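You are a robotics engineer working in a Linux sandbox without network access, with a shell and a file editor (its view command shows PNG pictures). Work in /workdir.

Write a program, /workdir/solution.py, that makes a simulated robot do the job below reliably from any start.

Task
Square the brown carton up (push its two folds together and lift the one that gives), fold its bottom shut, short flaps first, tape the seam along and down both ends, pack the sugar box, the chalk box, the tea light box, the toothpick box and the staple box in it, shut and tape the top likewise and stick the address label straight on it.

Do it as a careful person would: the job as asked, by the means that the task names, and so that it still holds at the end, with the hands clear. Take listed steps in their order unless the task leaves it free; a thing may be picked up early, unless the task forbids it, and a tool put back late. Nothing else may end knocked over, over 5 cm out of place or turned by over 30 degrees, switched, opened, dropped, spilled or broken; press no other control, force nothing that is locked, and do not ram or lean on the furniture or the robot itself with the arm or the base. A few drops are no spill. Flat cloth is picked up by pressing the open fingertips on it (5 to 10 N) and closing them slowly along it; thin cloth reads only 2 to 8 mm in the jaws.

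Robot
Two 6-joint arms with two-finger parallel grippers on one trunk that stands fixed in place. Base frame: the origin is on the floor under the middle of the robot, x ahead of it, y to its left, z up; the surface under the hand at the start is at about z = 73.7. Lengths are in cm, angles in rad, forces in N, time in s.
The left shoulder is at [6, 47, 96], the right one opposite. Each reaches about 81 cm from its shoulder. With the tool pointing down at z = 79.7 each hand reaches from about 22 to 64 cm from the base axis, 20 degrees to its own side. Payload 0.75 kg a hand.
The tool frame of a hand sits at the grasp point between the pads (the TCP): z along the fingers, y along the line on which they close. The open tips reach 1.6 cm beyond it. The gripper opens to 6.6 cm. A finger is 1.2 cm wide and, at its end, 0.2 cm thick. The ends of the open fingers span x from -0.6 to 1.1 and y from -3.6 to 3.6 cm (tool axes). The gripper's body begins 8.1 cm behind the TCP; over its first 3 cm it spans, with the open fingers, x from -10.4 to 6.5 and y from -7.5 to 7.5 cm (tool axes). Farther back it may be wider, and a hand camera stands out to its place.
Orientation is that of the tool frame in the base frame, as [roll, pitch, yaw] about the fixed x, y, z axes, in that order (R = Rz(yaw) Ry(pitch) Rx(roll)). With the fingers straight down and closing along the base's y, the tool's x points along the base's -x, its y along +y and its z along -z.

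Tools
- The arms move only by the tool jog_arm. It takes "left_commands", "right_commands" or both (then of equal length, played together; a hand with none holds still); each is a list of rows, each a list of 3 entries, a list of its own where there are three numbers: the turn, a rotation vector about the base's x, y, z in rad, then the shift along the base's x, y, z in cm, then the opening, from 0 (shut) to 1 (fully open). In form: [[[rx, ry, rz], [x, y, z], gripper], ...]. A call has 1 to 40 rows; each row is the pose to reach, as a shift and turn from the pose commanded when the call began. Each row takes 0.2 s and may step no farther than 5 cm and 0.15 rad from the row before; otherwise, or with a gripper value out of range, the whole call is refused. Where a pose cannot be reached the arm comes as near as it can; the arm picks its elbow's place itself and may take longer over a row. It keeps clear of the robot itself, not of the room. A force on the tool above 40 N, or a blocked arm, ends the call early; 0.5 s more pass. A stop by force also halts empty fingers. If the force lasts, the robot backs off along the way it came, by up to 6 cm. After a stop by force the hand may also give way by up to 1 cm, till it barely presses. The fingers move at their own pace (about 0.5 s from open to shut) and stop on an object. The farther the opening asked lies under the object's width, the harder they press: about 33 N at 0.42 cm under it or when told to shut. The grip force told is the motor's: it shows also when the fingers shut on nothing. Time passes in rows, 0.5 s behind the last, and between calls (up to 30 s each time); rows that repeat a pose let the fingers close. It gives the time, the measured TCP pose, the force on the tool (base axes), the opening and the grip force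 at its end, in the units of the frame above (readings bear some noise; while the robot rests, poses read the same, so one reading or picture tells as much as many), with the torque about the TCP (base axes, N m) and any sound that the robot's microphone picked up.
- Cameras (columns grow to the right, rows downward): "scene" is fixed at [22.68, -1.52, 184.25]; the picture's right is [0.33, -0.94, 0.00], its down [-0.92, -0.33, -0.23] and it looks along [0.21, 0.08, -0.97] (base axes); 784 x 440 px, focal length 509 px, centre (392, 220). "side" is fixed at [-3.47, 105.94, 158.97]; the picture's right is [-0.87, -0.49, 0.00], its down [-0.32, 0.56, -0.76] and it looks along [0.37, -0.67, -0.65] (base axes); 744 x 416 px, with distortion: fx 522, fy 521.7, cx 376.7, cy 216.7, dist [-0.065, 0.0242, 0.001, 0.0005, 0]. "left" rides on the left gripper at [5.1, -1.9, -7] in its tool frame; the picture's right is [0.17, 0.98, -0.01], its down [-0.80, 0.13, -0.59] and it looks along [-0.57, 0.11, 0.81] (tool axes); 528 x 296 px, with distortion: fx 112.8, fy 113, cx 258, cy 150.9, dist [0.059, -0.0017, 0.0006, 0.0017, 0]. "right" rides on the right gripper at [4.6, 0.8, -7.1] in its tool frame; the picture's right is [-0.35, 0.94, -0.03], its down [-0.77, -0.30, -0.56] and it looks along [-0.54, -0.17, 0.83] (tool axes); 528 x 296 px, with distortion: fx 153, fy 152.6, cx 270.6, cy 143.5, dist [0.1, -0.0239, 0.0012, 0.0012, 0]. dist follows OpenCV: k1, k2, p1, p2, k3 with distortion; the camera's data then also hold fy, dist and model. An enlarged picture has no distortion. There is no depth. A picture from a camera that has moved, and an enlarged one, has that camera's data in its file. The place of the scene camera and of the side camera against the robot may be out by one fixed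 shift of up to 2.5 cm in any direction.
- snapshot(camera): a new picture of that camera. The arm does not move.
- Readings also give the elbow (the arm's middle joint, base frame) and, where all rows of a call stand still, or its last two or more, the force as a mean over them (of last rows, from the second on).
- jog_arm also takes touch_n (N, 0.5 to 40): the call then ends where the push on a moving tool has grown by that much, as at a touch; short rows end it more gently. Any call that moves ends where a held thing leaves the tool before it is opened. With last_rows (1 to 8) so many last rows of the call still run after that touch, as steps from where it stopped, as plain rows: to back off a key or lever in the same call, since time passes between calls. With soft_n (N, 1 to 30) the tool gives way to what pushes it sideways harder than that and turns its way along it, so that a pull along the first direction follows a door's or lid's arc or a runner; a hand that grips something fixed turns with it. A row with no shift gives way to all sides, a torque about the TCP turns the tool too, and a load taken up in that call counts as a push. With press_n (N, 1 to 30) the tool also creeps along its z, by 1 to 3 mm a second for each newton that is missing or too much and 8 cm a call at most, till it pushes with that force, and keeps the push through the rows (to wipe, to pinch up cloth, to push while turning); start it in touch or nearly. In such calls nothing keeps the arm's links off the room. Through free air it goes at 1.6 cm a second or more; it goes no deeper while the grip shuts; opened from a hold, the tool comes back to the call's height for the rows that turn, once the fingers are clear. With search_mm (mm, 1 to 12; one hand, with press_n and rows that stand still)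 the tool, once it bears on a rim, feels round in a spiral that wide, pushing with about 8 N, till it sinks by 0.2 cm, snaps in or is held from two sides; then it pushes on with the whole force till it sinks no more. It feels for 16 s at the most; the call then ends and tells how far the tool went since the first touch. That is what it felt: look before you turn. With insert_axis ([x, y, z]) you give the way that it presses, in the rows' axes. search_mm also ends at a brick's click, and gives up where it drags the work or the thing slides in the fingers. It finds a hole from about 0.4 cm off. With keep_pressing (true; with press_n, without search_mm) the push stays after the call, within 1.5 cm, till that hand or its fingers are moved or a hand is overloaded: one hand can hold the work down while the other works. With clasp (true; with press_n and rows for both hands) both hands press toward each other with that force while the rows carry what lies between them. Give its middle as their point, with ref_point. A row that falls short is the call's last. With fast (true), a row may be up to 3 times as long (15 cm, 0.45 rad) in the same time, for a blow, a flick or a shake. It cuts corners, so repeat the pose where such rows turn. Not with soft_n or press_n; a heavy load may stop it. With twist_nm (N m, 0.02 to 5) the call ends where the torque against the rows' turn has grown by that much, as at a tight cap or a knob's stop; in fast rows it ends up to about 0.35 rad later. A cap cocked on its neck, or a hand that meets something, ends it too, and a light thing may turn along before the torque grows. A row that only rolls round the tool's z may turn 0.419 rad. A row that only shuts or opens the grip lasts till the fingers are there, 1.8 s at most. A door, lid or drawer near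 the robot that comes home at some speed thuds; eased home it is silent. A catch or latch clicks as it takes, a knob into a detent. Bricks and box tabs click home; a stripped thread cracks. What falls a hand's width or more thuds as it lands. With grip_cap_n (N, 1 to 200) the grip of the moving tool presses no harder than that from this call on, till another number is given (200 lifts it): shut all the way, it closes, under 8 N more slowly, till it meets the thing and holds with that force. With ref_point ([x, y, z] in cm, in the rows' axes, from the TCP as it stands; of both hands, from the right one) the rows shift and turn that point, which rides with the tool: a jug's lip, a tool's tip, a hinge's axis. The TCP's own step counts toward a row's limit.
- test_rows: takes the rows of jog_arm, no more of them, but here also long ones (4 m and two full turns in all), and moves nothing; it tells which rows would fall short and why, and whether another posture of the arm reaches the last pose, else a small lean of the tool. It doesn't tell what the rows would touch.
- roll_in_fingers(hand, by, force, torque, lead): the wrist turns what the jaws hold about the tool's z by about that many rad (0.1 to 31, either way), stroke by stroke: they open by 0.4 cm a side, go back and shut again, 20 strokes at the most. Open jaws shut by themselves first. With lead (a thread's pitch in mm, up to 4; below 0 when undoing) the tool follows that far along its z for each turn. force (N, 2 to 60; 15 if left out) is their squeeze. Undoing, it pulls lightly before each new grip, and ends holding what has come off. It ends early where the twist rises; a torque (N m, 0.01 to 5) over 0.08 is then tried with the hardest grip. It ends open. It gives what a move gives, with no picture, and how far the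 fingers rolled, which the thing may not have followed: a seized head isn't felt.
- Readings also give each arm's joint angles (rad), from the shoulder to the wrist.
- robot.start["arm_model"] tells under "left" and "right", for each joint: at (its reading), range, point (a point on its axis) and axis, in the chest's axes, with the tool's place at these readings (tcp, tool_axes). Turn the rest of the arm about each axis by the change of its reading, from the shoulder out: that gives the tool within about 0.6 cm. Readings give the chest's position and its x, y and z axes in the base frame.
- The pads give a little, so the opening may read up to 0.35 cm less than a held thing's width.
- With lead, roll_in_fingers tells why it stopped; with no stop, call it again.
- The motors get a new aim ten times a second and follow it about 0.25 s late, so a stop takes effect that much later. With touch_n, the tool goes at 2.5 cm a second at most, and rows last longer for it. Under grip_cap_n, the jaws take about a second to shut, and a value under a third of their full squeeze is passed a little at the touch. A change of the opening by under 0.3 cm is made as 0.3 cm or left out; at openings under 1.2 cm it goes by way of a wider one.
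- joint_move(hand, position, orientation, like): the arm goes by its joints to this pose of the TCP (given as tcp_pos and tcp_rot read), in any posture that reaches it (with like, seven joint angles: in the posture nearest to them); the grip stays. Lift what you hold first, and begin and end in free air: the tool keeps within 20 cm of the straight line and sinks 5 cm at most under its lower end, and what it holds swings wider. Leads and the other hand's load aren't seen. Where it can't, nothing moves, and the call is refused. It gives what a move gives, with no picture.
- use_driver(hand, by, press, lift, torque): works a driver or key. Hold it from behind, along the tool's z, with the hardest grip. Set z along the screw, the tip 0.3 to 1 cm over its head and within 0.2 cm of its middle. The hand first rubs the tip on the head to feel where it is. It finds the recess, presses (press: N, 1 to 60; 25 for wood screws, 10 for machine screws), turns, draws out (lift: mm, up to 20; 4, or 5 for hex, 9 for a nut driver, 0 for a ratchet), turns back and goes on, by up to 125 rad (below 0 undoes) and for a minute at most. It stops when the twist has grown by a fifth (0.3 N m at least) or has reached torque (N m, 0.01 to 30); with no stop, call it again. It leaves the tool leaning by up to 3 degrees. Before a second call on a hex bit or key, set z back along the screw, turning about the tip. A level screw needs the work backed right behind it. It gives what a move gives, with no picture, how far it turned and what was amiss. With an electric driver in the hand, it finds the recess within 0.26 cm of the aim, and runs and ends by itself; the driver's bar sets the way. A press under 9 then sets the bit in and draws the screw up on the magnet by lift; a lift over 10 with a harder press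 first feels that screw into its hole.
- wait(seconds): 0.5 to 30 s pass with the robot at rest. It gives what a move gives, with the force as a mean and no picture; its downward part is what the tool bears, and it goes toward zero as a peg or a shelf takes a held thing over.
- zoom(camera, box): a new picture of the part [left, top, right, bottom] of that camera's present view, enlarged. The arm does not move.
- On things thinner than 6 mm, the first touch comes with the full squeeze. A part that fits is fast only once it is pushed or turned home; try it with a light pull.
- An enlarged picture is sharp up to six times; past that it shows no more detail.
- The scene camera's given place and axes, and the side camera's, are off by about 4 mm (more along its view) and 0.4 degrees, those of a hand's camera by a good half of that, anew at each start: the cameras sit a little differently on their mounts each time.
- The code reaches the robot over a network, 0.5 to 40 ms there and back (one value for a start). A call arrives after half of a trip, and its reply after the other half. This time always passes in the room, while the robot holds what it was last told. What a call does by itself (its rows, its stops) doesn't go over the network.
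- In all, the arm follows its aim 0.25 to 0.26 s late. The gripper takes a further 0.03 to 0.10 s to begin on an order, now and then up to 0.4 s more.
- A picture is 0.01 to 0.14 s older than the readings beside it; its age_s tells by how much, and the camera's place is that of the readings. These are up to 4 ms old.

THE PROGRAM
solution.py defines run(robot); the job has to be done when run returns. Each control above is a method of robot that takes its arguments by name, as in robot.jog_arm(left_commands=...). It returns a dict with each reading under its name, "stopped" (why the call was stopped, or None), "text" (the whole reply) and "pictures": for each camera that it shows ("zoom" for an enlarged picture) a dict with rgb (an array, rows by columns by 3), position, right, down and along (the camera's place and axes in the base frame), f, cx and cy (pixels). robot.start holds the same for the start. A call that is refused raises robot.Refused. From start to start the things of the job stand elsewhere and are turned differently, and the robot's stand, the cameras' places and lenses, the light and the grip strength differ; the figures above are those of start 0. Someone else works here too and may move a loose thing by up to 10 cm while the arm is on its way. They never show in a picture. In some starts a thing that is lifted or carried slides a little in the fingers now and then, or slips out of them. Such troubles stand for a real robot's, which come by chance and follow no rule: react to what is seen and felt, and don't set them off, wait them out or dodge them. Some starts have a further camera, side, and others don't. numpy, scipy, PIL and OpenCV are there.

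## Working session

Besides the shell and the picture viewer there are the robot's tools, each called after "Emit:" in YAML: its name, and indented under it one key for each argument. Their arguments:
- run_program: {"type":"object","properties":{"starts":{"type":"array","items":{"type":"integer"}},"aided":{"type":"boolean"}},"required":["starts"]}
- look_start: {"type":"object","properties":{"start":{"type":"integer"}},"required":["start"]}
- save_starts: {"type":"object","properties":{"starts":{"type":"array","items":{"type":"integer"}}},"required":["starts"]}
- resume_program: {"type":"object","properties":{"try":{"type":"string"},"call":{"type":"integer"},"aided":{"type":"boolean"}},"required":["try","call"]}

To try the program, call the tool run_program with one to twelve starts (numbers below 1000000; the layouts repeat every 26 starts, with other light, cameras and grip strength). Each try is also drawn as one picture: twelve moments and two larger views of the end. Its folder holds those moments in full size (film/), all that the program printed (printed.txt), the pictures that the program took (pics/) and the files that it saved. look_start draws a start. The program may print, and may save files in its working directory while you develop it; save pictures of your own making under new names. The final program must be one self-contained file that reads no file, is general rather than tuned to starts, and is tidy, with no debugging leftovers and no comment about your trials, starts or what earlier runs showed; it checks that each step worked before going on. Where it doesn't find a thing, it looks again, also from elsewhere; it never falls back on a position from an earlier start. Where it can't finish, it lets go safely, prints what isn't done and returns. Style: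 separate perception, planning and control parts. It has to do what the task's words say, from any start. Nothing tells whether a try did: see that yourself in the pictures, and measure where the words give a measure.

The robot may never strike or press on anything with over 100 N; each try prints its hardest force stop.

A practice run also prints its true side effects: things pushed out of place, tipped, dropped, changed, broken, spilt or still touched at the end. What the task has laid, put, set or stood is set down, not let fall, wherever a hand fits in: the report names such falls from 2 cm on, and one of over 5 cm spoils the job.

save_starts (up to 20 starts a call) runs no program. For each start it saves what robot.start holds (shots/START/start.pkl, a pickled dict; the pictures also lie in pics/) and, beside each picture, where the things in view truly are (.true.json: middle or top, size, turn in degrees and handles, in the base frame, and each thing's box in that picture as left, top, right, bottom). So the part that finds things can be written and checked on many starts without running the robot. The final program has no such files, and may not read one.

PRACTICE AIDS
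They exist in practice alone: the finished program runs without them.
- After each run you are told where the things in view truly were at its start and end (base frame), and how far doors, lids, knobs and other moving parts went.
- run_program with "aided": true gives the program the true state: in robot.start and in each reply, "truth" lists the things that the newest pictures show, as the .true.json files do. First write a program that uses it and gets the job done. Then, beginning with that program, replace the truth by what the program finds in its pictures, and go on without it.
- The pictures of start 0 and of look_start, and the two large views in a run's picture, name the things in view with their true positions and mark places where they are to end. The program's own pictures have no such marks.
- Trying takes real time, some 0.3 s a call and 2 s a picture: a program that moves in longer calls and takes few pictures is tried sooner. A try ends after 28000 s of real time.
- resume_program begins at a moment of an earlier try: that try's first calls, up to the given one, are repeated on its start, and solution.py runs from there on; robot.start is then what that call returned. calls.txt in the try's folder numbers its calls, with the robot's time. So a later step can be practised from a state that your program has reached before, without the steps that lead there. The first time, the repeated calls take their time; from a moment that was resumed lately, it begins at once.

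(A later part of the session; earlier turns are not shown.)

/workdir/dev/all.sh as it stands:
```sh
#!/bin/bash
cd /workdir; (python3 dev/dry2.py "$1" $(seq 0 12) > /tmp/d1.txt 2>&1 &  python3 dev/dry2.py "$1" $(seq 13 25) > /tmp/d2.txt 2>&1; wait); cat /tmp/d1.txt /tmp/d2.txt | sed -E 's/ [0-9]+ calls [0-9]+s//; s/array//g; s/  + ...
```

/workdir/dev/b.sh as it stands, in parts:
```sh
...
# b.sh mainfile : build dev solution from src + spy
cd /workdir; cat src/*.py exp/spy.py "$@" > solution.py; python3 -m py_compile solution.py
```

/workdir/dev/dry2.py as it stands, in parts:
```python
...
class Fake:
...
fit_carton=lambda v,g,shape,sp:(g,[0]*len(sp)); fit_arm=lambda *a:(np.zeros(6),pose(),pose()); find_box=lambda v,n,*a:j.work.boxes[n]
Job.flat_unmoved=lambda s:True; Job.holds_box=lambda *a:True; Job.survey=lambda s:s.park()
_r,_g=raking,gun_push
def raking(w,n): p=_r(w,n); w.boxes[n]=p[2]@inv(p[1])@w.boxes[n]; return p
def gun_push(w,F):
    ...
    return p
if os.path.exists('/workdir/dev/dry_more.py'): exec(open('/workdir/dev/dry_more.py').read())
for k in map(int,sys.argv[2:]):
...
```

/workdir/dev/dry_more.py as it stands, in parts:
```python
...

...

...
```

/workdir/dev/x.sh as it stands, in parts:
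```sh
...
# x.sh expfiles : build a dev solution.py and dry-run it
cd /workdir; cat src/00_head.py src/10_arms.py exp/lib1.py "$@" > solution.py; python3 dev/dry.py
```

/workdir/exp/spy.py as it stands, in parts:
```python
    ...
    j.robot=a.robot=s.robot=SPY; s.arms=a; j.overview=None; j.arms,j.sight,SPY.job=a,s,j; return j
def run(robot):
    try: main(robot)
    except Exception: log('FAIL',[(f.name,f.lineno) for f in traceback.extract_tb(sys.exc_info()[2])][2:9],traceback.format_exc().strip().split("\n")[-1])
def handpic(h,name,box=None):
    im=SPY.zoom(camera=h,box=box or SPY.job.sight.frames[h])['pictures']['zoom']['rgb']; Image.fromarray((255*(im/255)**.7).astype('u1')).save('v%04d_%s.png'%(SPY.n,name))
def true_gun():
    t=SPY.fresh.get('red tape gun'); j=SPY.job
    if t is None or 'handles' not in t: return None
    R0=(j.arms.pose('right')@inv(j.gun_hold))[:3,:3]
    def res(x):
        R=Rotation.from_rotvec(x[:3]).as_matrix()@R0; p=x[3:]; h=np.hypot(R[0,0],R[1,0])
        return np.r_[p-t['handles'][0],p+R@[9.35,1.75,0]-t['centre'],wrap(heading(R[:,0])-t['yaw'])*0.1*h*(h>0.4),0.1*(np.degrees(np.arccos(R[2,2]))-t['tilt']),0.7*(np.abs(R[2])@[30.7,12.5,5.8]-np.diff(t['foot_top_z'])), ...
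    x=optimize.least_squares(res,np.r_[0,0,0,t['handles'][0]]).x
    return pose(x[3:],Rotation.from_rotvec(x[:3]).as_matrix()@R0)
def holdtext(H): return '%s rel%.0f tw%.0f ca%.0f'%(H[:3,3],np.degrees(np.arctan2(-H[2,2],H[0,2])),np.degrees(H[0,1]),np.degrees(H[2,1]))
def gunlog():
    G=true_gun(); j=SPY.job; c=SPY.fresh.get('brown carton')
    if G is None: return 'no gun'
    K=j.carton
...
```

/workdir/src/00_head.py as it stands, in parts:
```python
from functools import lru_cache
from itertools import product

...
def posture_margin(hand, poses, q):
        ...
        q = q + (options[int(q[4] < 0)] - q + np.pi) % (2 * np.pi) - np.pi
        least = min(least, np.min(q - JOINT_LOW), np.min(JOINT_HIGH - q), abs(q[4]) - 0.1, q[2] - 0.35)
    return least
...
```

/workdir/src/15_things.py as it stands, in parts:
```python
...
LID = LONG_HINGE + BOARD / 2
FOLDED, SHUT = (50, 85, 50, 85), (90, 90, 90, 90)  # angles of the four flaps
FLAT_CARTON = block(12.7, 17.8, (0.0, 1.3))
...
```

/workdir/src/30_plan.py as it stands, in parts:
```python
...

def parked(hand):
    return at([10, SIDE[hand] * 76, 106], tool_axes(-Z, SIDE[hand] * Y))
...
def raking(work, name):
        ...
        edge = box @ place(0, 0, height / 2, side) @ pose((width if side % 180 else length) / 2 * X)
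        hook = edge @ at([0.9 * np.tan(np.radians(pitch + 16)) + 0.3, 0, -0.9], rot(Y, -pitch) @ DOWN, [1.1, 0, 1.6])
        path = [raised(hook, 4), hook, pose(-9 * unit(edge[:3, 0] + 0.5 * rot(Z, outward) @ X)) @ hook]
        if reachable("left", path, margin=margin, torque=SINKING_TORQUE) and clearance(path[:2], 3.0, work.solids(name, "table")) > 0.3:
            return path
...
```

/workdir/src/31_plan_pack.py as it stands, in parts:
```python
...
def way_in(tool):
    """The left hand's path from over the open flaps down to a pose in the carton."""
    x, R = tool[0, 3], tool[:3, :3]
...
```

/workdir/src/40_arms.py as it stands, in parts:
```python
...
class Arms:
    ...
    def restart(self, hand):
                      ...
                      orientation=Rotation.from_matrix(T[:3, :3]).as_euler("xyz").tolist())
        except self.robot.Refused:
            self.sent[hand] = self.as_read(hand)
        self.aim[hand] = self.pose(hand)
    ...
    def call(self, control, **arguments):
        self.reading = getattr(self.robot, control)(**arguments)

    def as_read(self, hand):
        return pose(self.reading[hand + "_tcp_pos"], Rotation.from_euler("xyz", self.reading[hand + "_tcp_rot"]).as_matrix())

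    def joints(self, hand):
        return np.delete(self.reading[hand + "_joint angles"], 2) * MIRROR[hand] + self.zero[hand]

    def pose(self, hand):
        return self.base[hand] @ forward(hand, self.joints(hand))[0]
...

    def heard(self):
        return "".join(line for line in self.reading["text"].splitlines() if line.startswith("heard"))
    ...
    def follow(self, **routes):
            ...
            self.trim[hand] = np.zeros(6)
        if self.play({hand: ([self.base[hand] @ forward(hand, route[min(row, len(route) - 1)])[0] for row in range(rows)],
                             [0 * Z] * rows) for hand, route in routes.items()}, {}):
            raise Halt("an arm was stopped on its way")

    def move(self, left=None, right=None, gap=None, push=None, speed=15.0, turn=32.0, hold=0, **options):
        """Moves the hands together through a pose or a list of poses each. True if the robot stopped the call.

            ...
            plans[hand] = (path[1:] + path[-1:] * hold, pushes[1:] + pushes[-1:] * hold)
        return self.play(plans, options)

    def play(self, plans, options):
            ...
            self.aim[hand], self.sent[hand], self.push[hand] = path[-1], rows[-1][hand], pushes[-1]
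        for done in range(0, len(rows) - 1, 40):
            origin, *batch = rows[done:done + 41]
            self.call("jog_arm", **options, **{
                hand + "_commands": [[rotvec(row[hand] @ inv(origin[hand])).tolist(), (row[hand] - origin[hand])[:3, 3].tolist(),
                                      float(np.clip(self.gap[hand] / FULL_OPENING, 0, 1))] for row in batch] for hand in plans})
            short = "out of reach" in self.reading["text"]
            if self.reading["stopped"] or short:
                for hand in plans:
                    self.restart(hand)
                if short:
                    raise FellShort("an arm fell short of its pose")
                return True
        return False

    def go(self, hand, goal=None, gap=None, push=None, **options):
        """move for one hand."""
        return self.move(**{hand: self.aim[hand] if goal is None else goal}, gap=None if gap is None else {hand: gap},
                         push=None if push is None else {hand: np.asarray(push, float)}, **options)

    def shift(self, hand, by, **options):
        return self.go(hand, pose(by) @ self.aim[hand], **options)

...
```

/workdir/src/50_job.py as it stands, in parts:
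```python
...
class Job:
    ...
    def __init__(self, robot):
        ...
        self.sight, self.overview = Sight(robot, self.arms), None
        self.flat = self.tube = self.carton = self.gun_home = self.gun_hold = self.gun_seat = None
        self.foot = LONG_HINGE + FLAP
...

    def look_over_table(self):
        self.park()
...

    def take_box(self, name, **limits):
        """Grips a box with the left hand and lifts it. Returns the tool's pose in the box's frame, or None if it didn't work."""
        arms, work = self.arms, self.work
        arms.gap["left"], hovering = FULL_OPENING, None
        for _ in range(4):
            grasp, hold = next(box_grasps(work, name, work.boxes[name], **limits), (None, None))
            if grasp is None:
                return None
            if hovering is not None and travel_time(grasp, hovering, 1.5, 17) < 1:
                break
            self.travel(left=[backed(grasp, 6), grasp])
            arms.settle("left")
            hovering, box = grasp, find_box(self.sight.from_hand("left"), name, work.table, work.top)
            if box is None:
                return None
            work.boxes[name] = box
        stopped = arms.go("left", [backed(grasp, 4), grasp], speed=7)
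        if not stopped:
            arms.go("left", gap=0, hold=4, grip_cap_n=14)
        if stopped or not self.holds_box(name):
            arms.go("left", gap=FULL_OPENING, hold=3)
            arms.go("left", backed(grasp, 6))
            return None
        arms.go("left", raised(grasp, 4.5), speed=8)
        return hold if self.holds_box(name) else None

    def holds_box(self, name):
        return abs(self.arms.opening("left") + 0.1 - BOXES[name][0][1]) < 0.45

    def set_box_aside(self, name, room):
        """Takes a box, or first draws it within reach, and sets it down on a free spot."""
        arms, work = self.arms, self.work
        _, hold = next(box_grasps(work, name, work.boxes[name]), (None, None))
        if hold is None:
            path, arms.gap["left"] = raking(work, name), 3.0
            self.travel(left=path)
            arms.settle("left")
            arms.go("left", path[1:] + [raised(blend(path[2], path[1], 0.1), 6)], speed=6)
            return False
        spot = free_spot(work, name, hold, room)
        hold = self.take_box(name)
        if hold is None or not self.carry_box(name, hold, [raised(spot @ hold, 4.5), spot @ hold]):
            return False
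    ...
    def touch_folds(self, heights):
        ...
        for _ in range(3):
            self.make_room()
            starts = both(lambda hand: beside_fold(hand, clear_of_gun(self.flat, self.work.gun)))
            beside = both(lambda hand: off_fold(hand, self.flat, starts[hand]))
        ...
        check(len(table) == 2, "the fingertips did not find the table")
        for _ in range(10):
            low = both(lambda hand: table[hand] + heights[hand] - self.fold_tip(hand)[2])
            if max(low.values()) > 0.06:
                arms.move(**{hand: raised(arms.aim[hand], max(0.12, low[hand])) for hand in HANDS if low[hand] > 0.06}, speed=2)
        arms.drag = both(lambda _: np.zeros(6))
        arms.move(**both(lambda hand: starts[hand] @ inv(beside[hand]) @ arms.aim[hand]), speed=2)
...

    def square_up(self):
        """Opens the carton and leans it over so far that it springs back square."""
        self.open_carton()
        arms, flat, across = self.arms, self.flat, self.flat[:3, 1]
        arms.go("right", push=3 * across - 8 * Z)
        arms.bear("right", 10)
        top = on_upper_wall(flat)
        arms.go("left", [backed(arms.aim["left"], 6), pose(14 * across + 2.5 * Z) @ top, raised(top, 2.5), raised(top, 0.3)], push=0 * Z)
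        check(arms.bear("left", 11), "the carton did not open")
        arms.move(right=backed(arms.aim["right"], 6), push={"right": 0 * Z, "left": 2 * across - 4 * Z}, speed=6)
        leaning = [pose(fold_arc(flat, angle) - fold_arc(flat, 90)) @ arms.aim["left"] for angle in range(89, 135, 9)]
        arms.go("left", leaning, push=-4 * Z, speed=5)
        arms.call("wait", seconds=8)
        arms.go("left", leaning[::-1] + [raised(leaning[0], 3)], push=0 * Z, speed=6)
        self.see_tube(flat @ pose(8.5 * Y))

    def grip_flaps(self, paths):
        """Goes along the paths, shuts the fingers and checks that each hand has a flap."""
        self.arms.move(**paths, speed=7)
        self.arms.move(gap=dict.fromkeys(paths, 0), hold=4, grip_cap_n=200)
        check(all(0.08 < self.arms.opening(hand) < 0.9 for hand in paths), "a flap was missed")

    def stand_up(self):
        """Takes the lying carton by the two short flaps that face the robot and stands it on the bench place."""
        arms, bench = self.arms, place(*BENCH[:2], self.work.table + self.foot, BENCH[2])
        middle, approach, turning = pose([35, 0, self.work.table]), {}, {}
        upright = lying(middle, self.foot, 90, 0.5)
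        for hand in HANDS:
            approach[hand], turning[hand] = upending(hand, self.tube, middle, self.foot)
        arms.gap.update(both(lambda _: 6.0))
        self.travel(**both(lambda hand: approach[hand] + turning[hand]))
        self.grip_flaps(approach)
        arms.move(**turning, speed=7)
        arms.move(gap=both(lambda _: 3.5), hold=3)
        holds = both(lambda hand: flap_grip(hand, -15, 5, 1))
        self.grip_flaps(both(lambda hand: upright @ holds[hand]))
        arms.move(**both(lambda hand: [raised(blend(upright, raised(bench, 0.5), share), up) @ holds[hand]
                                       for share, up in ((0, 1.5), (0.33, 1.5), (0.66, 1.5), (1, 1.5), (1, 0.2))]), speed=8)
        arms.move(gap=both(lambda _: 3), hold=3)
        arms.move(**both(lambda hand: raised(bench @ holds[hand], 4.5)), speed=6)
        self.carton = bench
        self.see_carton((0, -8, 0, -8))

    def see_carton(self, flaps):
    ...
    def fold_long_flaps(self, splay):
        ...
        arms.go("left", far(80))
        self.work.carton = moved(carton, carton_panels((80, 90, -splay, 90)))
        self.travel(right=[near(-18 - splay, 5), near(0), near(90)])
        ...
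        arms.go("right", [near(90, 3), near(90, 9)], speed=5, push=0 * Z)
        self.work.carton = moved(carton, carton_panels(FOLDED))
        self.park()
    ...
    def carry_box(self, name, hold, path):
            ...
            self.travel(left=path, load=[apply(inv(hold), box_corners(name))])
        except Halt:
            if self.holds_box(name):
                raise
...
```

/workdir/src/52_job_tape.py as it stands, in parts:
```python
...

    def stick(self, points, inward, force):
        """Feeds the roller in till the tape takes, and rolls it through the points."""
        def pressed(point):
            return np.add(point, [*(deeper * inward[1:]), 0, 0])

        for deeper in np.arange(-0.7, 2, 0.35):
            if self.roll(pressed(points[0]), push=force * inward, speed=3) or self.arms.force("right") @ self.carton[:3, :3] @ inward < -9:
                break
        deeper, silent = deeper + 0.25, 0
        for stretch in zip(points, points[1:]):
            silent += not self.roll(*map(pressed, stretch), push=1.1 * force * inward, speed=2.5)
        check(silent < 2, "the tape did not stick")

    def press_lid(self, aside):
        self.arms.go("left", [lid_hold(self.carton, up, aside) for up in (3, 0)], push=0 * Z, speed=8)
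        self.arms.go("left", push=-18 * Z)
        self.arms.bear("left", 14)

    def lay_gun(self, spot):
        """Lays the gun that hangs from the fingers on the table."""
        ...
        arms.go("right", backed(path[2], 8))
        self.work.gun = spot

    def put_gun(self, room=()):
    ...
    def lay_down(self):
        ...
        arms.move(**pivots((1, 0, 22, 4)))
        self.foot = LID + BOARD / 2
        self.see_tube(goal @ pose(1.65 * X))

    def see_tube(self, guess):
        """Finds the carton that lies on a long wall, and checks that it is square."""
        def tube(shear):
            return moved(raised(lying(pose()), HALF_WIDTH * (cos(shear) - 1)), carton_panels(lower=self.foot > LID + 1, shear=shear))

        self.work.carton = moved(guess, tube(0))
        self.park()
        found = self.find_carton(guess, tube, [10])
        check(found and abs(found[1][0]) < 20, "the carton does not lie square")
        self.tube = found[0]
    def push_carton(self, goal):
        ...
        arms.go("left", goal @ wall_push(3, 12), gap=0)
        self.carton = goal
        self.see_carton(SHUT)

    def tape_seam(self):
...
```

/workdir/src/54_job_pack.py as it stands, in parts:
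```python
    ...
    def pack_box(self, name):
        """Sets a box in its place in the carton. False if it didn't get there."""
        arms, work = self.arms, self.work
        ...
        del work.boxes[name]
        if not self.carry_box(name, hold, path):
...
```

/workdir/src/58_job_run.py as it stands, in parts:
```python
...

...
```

```bash
cd /workdir && python3 - <<'E'
exec(open('dev/ed.py').read())
sub('src/00_head.py',("abs(q[4]) - 0.1, q[2] - 0.35)","abs(q[4]) - 0.1, 3 * abs(q[4]) - 0.45, q[2] - 0.35)"))
sub('src/40_arms.py',('''        if self.play({hand: ([self.base[hand] @ forward(hand, route[min(row, len(route) - 1)])[0] for row in range(rows)],
                             [0 * Z] * rows) for hand, route in routes.items()}, {}):
            raise Halt("an arm was stopped on its way")
''','''        self.play({hand: ([self.base[hand] @ forward(hand, route[min(row, len(route) - 1)])[0] for row in range(rows)],
                          [0 * Z] * rows) for hand, route in routes.items()}, {})
'''),(" each. True if the robot stopped the call."," each."),("return self.play(plans, options)","self.play(plans, options)"),
('''                if short:
                    raise FellShort("an arm fell short of its pose")
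                return True
        return False
''','''                raise FellShort("an arm fell short of its pose") if short else Halt(stopped.split(";")[0])
'''),('''            short = "out of reach" in self.reading["text"]
            if self.reading["stopped"] or short:''','''            stopped, short = self.reading["stopped"], "out of reach" in self.reading["text"]
            if stopped or short:'''),
('''        return self.move(**{hand: self.aim[hand] if goal is None else goal}, gap=None if gap is None else {hand: gap},
                         push''','''        self.move(**{hand: self.aim[hand] if goal is None else goal}, gap=None if gap is None else {hand: gap},
                  push'''),("return self.go(hand, pose(by)","self.go(hand, pose(by)"),
('''    def heard(self):''','''    def overshoot(self, hand):
        """How far the hand's point of contact is from where it is aimed."""
        return apply(self.pose(hand), self.contact[hand]) - apply(self.aim[hand], self.contact[hand])

    def strongest_push(self, hand, direction):
        """The force at which the soft first joint gives so far that the robot would take the arm to be blocked."""
        lever = np.cross(Z, self.tip(hand) - SHOULDER[hand])
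        return 660 * JOINT_STIFFNESS[0] / (np.linalg.norm(lever) * abs(lever @ direction) + 1)

    def heard(self):'''))
sub('src/30_plan.py',('''        hook = edge @ at([0.9 * np.tan(np.radians(pitch + 16)) + 0.3, 0, -0.9], rot(Y, -pitch) @ DOWN, [1.1, 0, 1.6])
        path = [raised(hook, 4), hook, pose(-9 * unit(edge[:3, 0] + 0.5 * rot(Z, outward) @ X)) @ hook]
''','''        nearer = -unit(edge[:3, 0] + 0.5 * rot(Z, outward) @ X)
        path = [pose(far * nearer + up * Z) @ edge @ hooking(pitch - 1.3 * far) for far, up in ((0, 4), (0, 0), (3, 0), (6, 0), (9, 0), (8, 6))]
'''),('''def raking(''','''def hooking(pitch):
    """A slanting hand with its fingertips just behind and below an edge."""
    return at([0.9 * np.tan(np.radians(pitch + 16)) + 0.3, 0, -0.9], rot(Y, -pitch) @ DOWN, [1.1, 0, 1.6])


def raking('''),('''def parked(''','''def way_out(hand, T, gap, blocks):
    """A short path back along the fingers and up into free air."""
    paths = [[backed(T, back), raised(backed(T, back), up)] for up, back in product((2, 7, 12, 17), (5, 2, 0))]
    paths = [path for path in paths if best_margin(hand, path) > -0.03 and clearance(path, gap, [PLATFORM]) > 0]
    return max(paths, key=lambda path: min(2, clearance(path[1:], gap, blocks)), default=[T])


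def parked('''))
undef('src/50_job.py','carry_box')
sub('src/50_job.py',("self.gun_hold = self.gun_seat = None","self.gun_hold = self.gun_seat = self.taken_at = None"),
('''    def look_over_table(''','''    def let_go(self):
        """Eases off, sets down what the hands carry and takes them out of the way."""
        arms = self.arms
        with suppress(Halt):
            arms.move(push=both(lambda _: 0 * Z))
        for hand in HANDS:
            with suppress(Halt):
                self.withdraw(hand)
        with suppress(Halt):
            self.park()

    def withdraw(self, hand):
        arms, work = self.arms, self.work
        gun, box = hand == "right" and self.gun_hold is not None and self.holds_gun(), hand == "left" and arms.gap[hand] + 3 < arms.opening(hand)
        if not gun and not box:
            arms.burden[hand], arms.contact[hand] = (0.0, TIP), TIP
            arms.go(hand, gap=max(arms.gap[hand], 2.0), hold=2)
        if apart(arms.aim[hand], parked(hand)) > 4:
            with suppress(Halt):
                arms.go(hand, way_out(hand, arms.aim[hand], 5.0, work.solids()), speed=6)
            arms.draw_in(hand)
        if gun:
            self.park("left")
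            self.put_gun(bench_room(work.table))
        elif box:
            self.travel(left=[raised(self.taken_at, 4.5), self.taken_at], load=[block(5, 2.6, 3)])
            self.set_box_down(self.taken_at)

    def persist(self, step, look=None, tries=3):
        """Does a step. Where it fails, lets go, looks how things stand and begins it anew."""
        for _ in range(tries - 1):
            try:
                return step()
            except Halt as failure:
                print(f"Trying again: {failure}.")
                self.let_go()
                if look:
                    look()
        return step()

    def look_over_table('''))
sub('src/00_head.py',("from functools","from contextlib import suppress\nfrom functools"),("import product","import cycle, product"))
redef('src/50_job.py','''
    def take_box(self, name, **limits):
        """Grips a box with the left hand and lifts it. Returns the tool's pose in the box's frame."""
        arms, work = self.arms, self.work
        arms.gap["left"], hovering = FULL_OPENING, None
        for _ in range(4):
            grasp, hold = first(box_grasps(work, name, work.boxes[name], **limits), f"the {name} cannot be gripped where it lies now")
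            if hovering is not None and travel_time(grasp, hovering, 1.5, 17) < 1:
                break
            self.travel(left=[backed(grasp, 6), grasp])
            arms.settle("left")
            hovering, box = grasp, find_box(self.sight.from_hand("left"), name, work.table, work.top)
            check(box is not None, f"the {name} is not where it was seen")
            work.boxes[name] = box
        arms.go("left", [backed(grasp, 4), grasp], speed=7)
        arms.go("left", gap=0, hold=4, grip_cap_n=14)
        self.taken_at = grasp
        self.check_box(name)
        arms.go("left", raised(grasp, 4.5), speed=8)
        self.check_box(name)
        return hold

    def set_box_aside(self, name, room):
        """Takes a box and sets it down on a free spot or, if it is out of reach, draws it nearer."""
        arms, work = self.arms, self.work
        _, hold = next(box_grasps(work, name, work.boxes[name]), (None, None))
        if hold is None:
            path, arms.gap["left"] = raking(work, name), 3.0
            self.travel(left=path)
            arms.settle("left")
            arms.go("left", path[1:], speed=6)
            self.look_over_table()
            self.seek_boxes(work.boxes)
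        else:
            spot = free_spot(work, name, hold, room)
            hold = self.take_box(name)
            self.travel(left=[raised(spot @ hold, 4.5), spot @ hold], load=[apply(inv(hold), box_corners(name))])
            self.check_box(name)
            self.set_box_down(spot @ hold)
            work.boxes[name] = spot

    def make_room(self):
        """Moves boxes and tape gun out of the way of the hands that will open the carton."""
        arms, work = self.arms, self.work
        for _ in range(14):
            room = needed_room(self.flat)
            crowding = [name for name, T in work.boxes.items() if distance(lattice([apply(T, box_corners(name))]), room) < 0]
            if crowding:
                self.set_box_aside(min(crowding, key=lambda name: np.linalg.norm(work.boxes[name][:3, 3] - SHOULDER["left"])), room)
                continue
            path = gun_push(work, self.flat)
            if path is None:
                return
            arms.gap["right"] = 4.0
            self.travel(right=path)
            arms.go("right", path[1:] + [blend(path[2], path[1], 0.4), raised(blend(path[2], path[1], 0.4), 6)], speed=5)
            self.survey()
        raise Halt("the things round the carton could not be moved aside")

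    def push_folds(self, starts, steps):
        """Pushes the folds together; each step is an angle of the carton and a force. Returns how far apart they are."""
        along, across = self.flat[:3, :2].T
        strongest = min(self.arms.strongest_push(hand, across) for hand in HANDS)
        for angle, force in steps:
            self.arms.move(**both(lambda hand: on_fold(hand, self.flat, starts[hand], angle)), speed=3.5,
                           push=both(lambda hand: -SIDE[hand] * min(force, strongest) * rot(along, -0.41 * angle) @ across))
        return np.linalg.norm(self.fold_tip("left") - self.fold_tip("right"))

    def open_carton(self, height):
        """Pushes the folds together and lifts the right one, touched at a height over the table, till the walls stand square."""
        starts = self.touch_folds({"left": 0.2, "right": height})
        width = self.push_folds(starts, [(2, 5)])
        check(width > 34.3, "a fingertip went over its fold")
        narrower = width - self.push_folds(starts, [(5, 22), (12, 20), (22, 16), (30, 6), (40, 5)])
        check(1 < narrower < 3.3, "the fold did not come up")
        self.push_folds(starts, [(55, 4), (72, 4), (90, 3)])
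        self.flat = pose(centring(self.flat)) @ self.flat
''')
sub('src/50_job.py',('''    def holds_box(self, name):
        return abs(self.arms.opening("left") + 0.1 - BOXES[name][0][1]) < 0.45
''','''    def check_box(self, name):
        check(abs(self.arms.opening("left") + 0.1 - BOXES[name][0][1]) < 0.45, f"the {name} is not between the fingers")

    def set_box_down(self, tool):
        self.arms.go("left", raised(tool, 0.1), speed=6)
        self.arms.go("left", gap=FULL_OPENING, hold=2)
        self.arms.go("left", backed(tool, 6), grip_cap_n=200)
'''),("            self.make_room()\n","            self.persist(self.make_room, self.survey, 5)\n"),
("        self.open_carton()\n","        heights = cycle((1.0, 0.85, 1.15, 0.75))\n        self.persist(lambda: self.open_carton(next(heights)), self.survey, 6)\n"),
('''        for _ in range(10):
            low = both(lambda hand: table[hand] + heights[hand] - self.fold_tip(hand)[2])
            if max(low.values()) > 0.06:
                arms.move(**{hand: raised(arms.aim[hand], max(0.12, low[hand])) for hand in HANDS if low[hand] > 0.06}, speed=2)
''','''        for _ in range(18):
            low = both(lambda hand: table[hand] + heights[hand] - self.fold_tip(hand)[2])
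            steps = {hand: np.sign(by) * np.clip(abs(by), 0.12, 0.3) for hand, by in low.items() if not -0.2 < by < 0.06}
            if steps:
                arms.move(**{hand: raised(arms.aim[hand], step) for hand, step in steps.items()}, speed=2)
'''))
redef('src/52_job_tape.py','''
    def stick(self, points, inward, force):
        """Feeds the roller in till it bears and the tape takes, and rolls it through the points."""
        def pressed(point):
            return np.add(point, [*(deeper * inward[1:]), 0, 0])

        arms, way, deeper, taken = self.arms, self.carton[:3, :3] @ inward, -0.7, False
        while deeper < 3:
            taken |= self.roll(pressed(points[0]), push=force * inward, speed=3) or arms.force("right") @ way < -9
            slack = arms.overshoot("right") @ way
            if slack < (0.3 if taken else -1.2):
                break
            deeper += max(0.35, slack)
        deeper, silent = deeper + 0.25, 0
        for stretch in zip(points, points[1:]):
            silent += not self.roll(*map(pressed, stretch), push=1.1 * force * inward, speed=2.5)
            deeper += np.clip(arms.overshoot("right") @ way, 0, 0.7)
        check(silent < 2, "the tape did not stick")
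''')
sub('src/52_job_tape.py',('''        self.work.gun = spot
''','''        self.work.gun, self.gun_hold = spot, None
'''))
sub('src/54_job_pack.py',('''in the carton. False if it didn't get there."""''','''in the carton."""'''),('''        if hold is None:
            return False
''',''),('''        if not self.carry_box(name, hold, path):
            return False
        arms.burden["left"] = (BOX_WEIGHT, TIP)
''','''        arms.burden["left"] = (BOX_WEIGHT, TIP)
        self.travel(left=path, load=[apply(inv(hold), box_corners(name))])
        self.check_box(name)
'''),('''        arms.burden["left"] = (0.0, TIP)
''','''        self.check_box(name)
        arms.burden["left"] = (0.0, TIP)
'''),('''        self.park()
        return True
''','''        self.park()
'''))
undef('src/54_job_pack.py','pack')
redef('src/54_job_pack.py','''
    def fetch_box(self, name, waiting):
        """Finds the carton and the waiting boxes, and brings one to where it can be taken from straight above."""
        work = self.work
        for _ in range(5):
            self.look_over_table()
            self.see_carton((0, 0, -SPLAY, 0))
            self.seek_boxes(waiting)
            if next(box_grasps(work, name, work.boxes[name], (0,), PACKING[name][3]), None) is not None:
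                return self.pack_box(name)
            self.set_box_aside(name, work.carton)
        raise Halt(f"the {name} cannot be taken from above")

    def pack(self):
        for index, name in enumerate(PACKING):
            self.persist(lambda: self.fetch_box(name, list(PACKING)[index:]), tries=5)
''')
open('exp/spy.py','a').write('''
def print(*a,file=None,**k):
    import builtins
    builtins.print(*a,file=LOG,flush=True)
_st,_ro=Job.stick,Job.roll
def _ro2(s,*a,**k):
    r=_ro(s,*a,**k); SPY.__dict__.setdefault('rips',[]).append(('-r' if k.get('speed')!=2.5 else '_R')[r]); return r
def _st2(s,*a):
    SPY.rips=[]
    try: _st(s,*a)
    finally: log(''.join(SPY.rips))
Job.stick,Job.roll=_st2,_ro2
''')
sub('dev/s.sh',("rip/r/g","rip//g"))
sub('dev/dry2.py',("Job.holds_box=lambda *a:True; ",""),("w.boxes[n]=p[2]@inv(p[1])@w.boxes[n]","w.boxes[n]=pose((p[4]-p[1])[:3,3]*[.85,.85,0])@w.boxes[n]"))
open('dev/dry_more.py','a').write("Arms.overshoot=lambda s,h:0*Z\n")
E
dev/all.sh 'whole(j)'
```

```text
0 lift_gun/r/hit=0.3;1;2;3 square_up/l/jump#45=(([-1.37, 0.21, -0.02]), ([-0.82, 0.24, -0.58])) stand_up/r/jump#53=(([-1.87, 0.21, 2.06]), ([-1.28, 0.21, 1.48]));4;5;6;7;8;9;10;11;12;13 lift_gun/r/hit=0.1;14;15;16;17;18;19;20;21 lift_gun/r/hit=-0.2;22;23;24;25;
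```

```bash
cd /workdir && python3 - <<'E'
exec(open('dev/ed.py').read())
sub('src/40_arms.py',('''        except self.robot.Refused:
            self.sent''','''        except Halt:
            self.sent'''),('''        self.reading = getattr(self.robot, control)(**arguments)
''','''        try:
            self.reading = getattr(self.robot, control)(**arguments)
        except self.robot.Refused as refusal:
            raise Halt(f"the robot refused a move ({refusal})") from refusal
        if self.reading["stopped"]:
            raise Halt(self.reading["stopped"].split(";")[0])
        if "out of reach" in self.reading["text"]:
            raise FellShort("an arm fell short of its pose")
'''))
s=open('src/40_arms.py').read(); a=s.index('        for done in range(0, len(rows) - 1, 40):'); b=s.index('    def go(')
s=s[:a]+'''        try:
            for done in range(0, len(rows) - 1, 40):
                origin, *batch = rows[done:done + 41]
                self.call("jog_arm", **options, **{
                    hand + "_commands": [[rotvec(row[hand] @ inv(origin[hand])).tolist(), (row[hand] - origin[hand])[:3, 3].tolist(),
                                          float(np.clip(self.gap[hand] / FULL_OPENING, 0, 1))] for row in batch] for hand in plans})
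        except Halt:
            for hand in plans:
                self.restart(hand)
            raise

'''+s[b:]; open('src/40_arms.py','w').write(s)
sub('src/50_job.py',('''        """Opens the carton and leans it over so far that it springs back square."""
        heights = cycle((1.0, 0.85, 1.15, 0.75))
        self.persist(lambda: self.open_carton(next(heights)), self.survey, 6)
''','''        """Leans the opened carton over so far that it springs back square."""
'''),("def square_up(","def overbend("),('''    def stand_up(self):
        """Takes the lying carton by the two short flaps that face the robot and stands it on the bench place."""
        arms, bench = self.arms, place(*BENCH[:2], self.work.table + self.foot, BENCH[2])
        middle, approach, turning = pose([35, 0, self.work.table]), {}, {}
        upright = lying(middle, self.foot, 90, 0.5)
''','''    def upend(self):
        """Takes the lying carton by the two short flaps that face the robot and stands it up."""
        arms, middle, approach, turning = self.arms, pose([35, 0, self.work.table]), {}, {}
'''),('''        holds = both(lambda hand: flap_grip(hand, -15, 5, 1))
''','''        self.expect_carton(lying(middle, self.foot, 90), OPEN)

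    def turn_to_bench(self):
        """Lifts the upright carton by its short flaps and turns it to where both hands can work on it."""
        arms, upright, bench = self.arms, raised(self.carton, 0.5), place(*BENCH[:2], self.carton[2, 3], BENCH[2])
        holds = both(lambda hand: flap_grip(hand, -15, 5, 1))
        if apart(arms.aim["left"], upright) > 25:
            arms.gap.update(both(lambda _: 6.0))
            self.travel(**both(lambda hand: [raised(upright @ holds[hand], 6), bench @ holds[hand]]))
'''),('''        self.carton = bench
        self.see_carton((0, -8, 0, -8))
''','''        self.expect_carton(bench, OPEN)
        self.see_carton(OPEN)

    def expect_carton(self, carton, flaps):
        self.carton, self.work.carton = carton, moved(carton, carton_panels(flaps, self.foot > LID + 1))
'''),('''        self.carton = goal
        self.work.carton = moved(goal, carton_panels(flaps, self.foot > LID + 1))
''','''        self.expect_carton(goal, flaps)
'''),("self.work.carton = moved(carton, carton_panels((80, 90, -splay, 90)))","self.expect_carton(carton, (80, 90, -splay, 90))"),("self.work.carton = moved(carton, carton_panels(FOLDED))","self.expect_carton(carton, FOLDED)"))
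sub('src/15_things.py',("FOLDED, SHUT = (50,","OPEN, FOLDED, SHUT = (0, -8, 0, -8), (50,"))
sub('src/52_job_tape.py',('''        self.foot = LID + BOARD / 2
        self.see_tube(goal @ pose(1.65 * X))
''','''        self.see_tube(goal @ pose(1.65 * X), False)
        self.foot = LID + BOARD / 2
'''),("def see_tube(self, guess):","def see_tube(self, guess, bottom_open=True):"),("lower=self.foot > LID + 1, shear","lower=bottom_open, shear"))
s=open('src/58_job_run.py').read(); b=s.index('    def return_gun')
open('src/58_job_run.py','w').write('''
    def square_up(self):
        def attempt():
            self.open_carton(next(heights))
            self.overbend()

        heights = cycle((1.0, 0.85, 1.15, 0.75))
        self.persist(attempt, self.survey, 6)

    def stand_up(self):
        self.persist(self.upend, lambda: self.see_tube(self.tube, self.foot > LID + 1))
        self.persist(self.turn_to_bench, lambda: self.see_carton(OPEN))

    def fold_flaps(self, splay):
        def attempt():
            self.fold_short_flaps(splay)
            self.fold_long_flaps(splay)

        self.persist(attempt, lambda: check(max(self.see_carton((0, 50, -splay, 50))[::2]) < 25, "a long flap is in the short flaps' way"))

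    def shut_bottom(self):
        self.stand_up()
        self.fold_flaps(0)

    def tape_bottom(self):
        self.persist(self.tape_seam)
        self.put_gun(bench_room(self.work.table))
        self.park()

    def fill(self):
        self.persist(self.lay_down, lambda: self.see_carton(SHUT))
        self.stand_up()
        self.persist(self.splay_near_flap, lambda: self.see_carton((0, 0, -SPLAY / 2, 0)))
        self.pack()

    def shut_top(self):
        self.see_carton((0, 0, -SPLAY, 0))
        self.fold_flaps(SPLAY)

    def tape_top(self):
        self.persist(self.tape_seam)
        goal = place(*LABEL_BENCH[:2], self.carton[2, 3], LABEL_BENCH[2])
        self.put_gun(label_room(self.work, self.carton, goal))
        self.park()
        self.see_carton(SHUT)
        self.persist(lambda: self.slide_carton(goal, SHUT), lambda: self.see_carton(SHUT))

'''+s[b:].rstrip('\n')+'''


def run(robot):
    job, undone = Job(robot), list(STEPS)
    try:
        while undone:
            STEPS[undone[0]](job)
            undone.pop(0)
        print("The carton is packed, taped and labelled.")
    except Halt as failure:
        job.let_go()
        if job.gun_home is not None:
            with suppress(Halt):
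                job.return_gun()
                undone.pop()
        print(f"Stopped: {failure}. Not done: {', '.join(undone) or 'nothing'}.")
''')
open('exp/spy.py','a').write('''
_sc=Job.see_carton
def _sc2(s,f):
    r=_sc(s,f); who=traceback.extract_stack()[-2].name
    if who.startswith('fold'): log(np.round(r).astype(int),' '.join(x for x in SPY.state().split(' C')[0].split()[1:] if x[1]=='bt'[s.foot<7]))
    return r
Job.see_carton=_sc2
''')
E
python3 dev/dry2.py 'whole(j)' 5; dev/b.sh exp/m2.py
```

```text
5 464 calls 1089s
```

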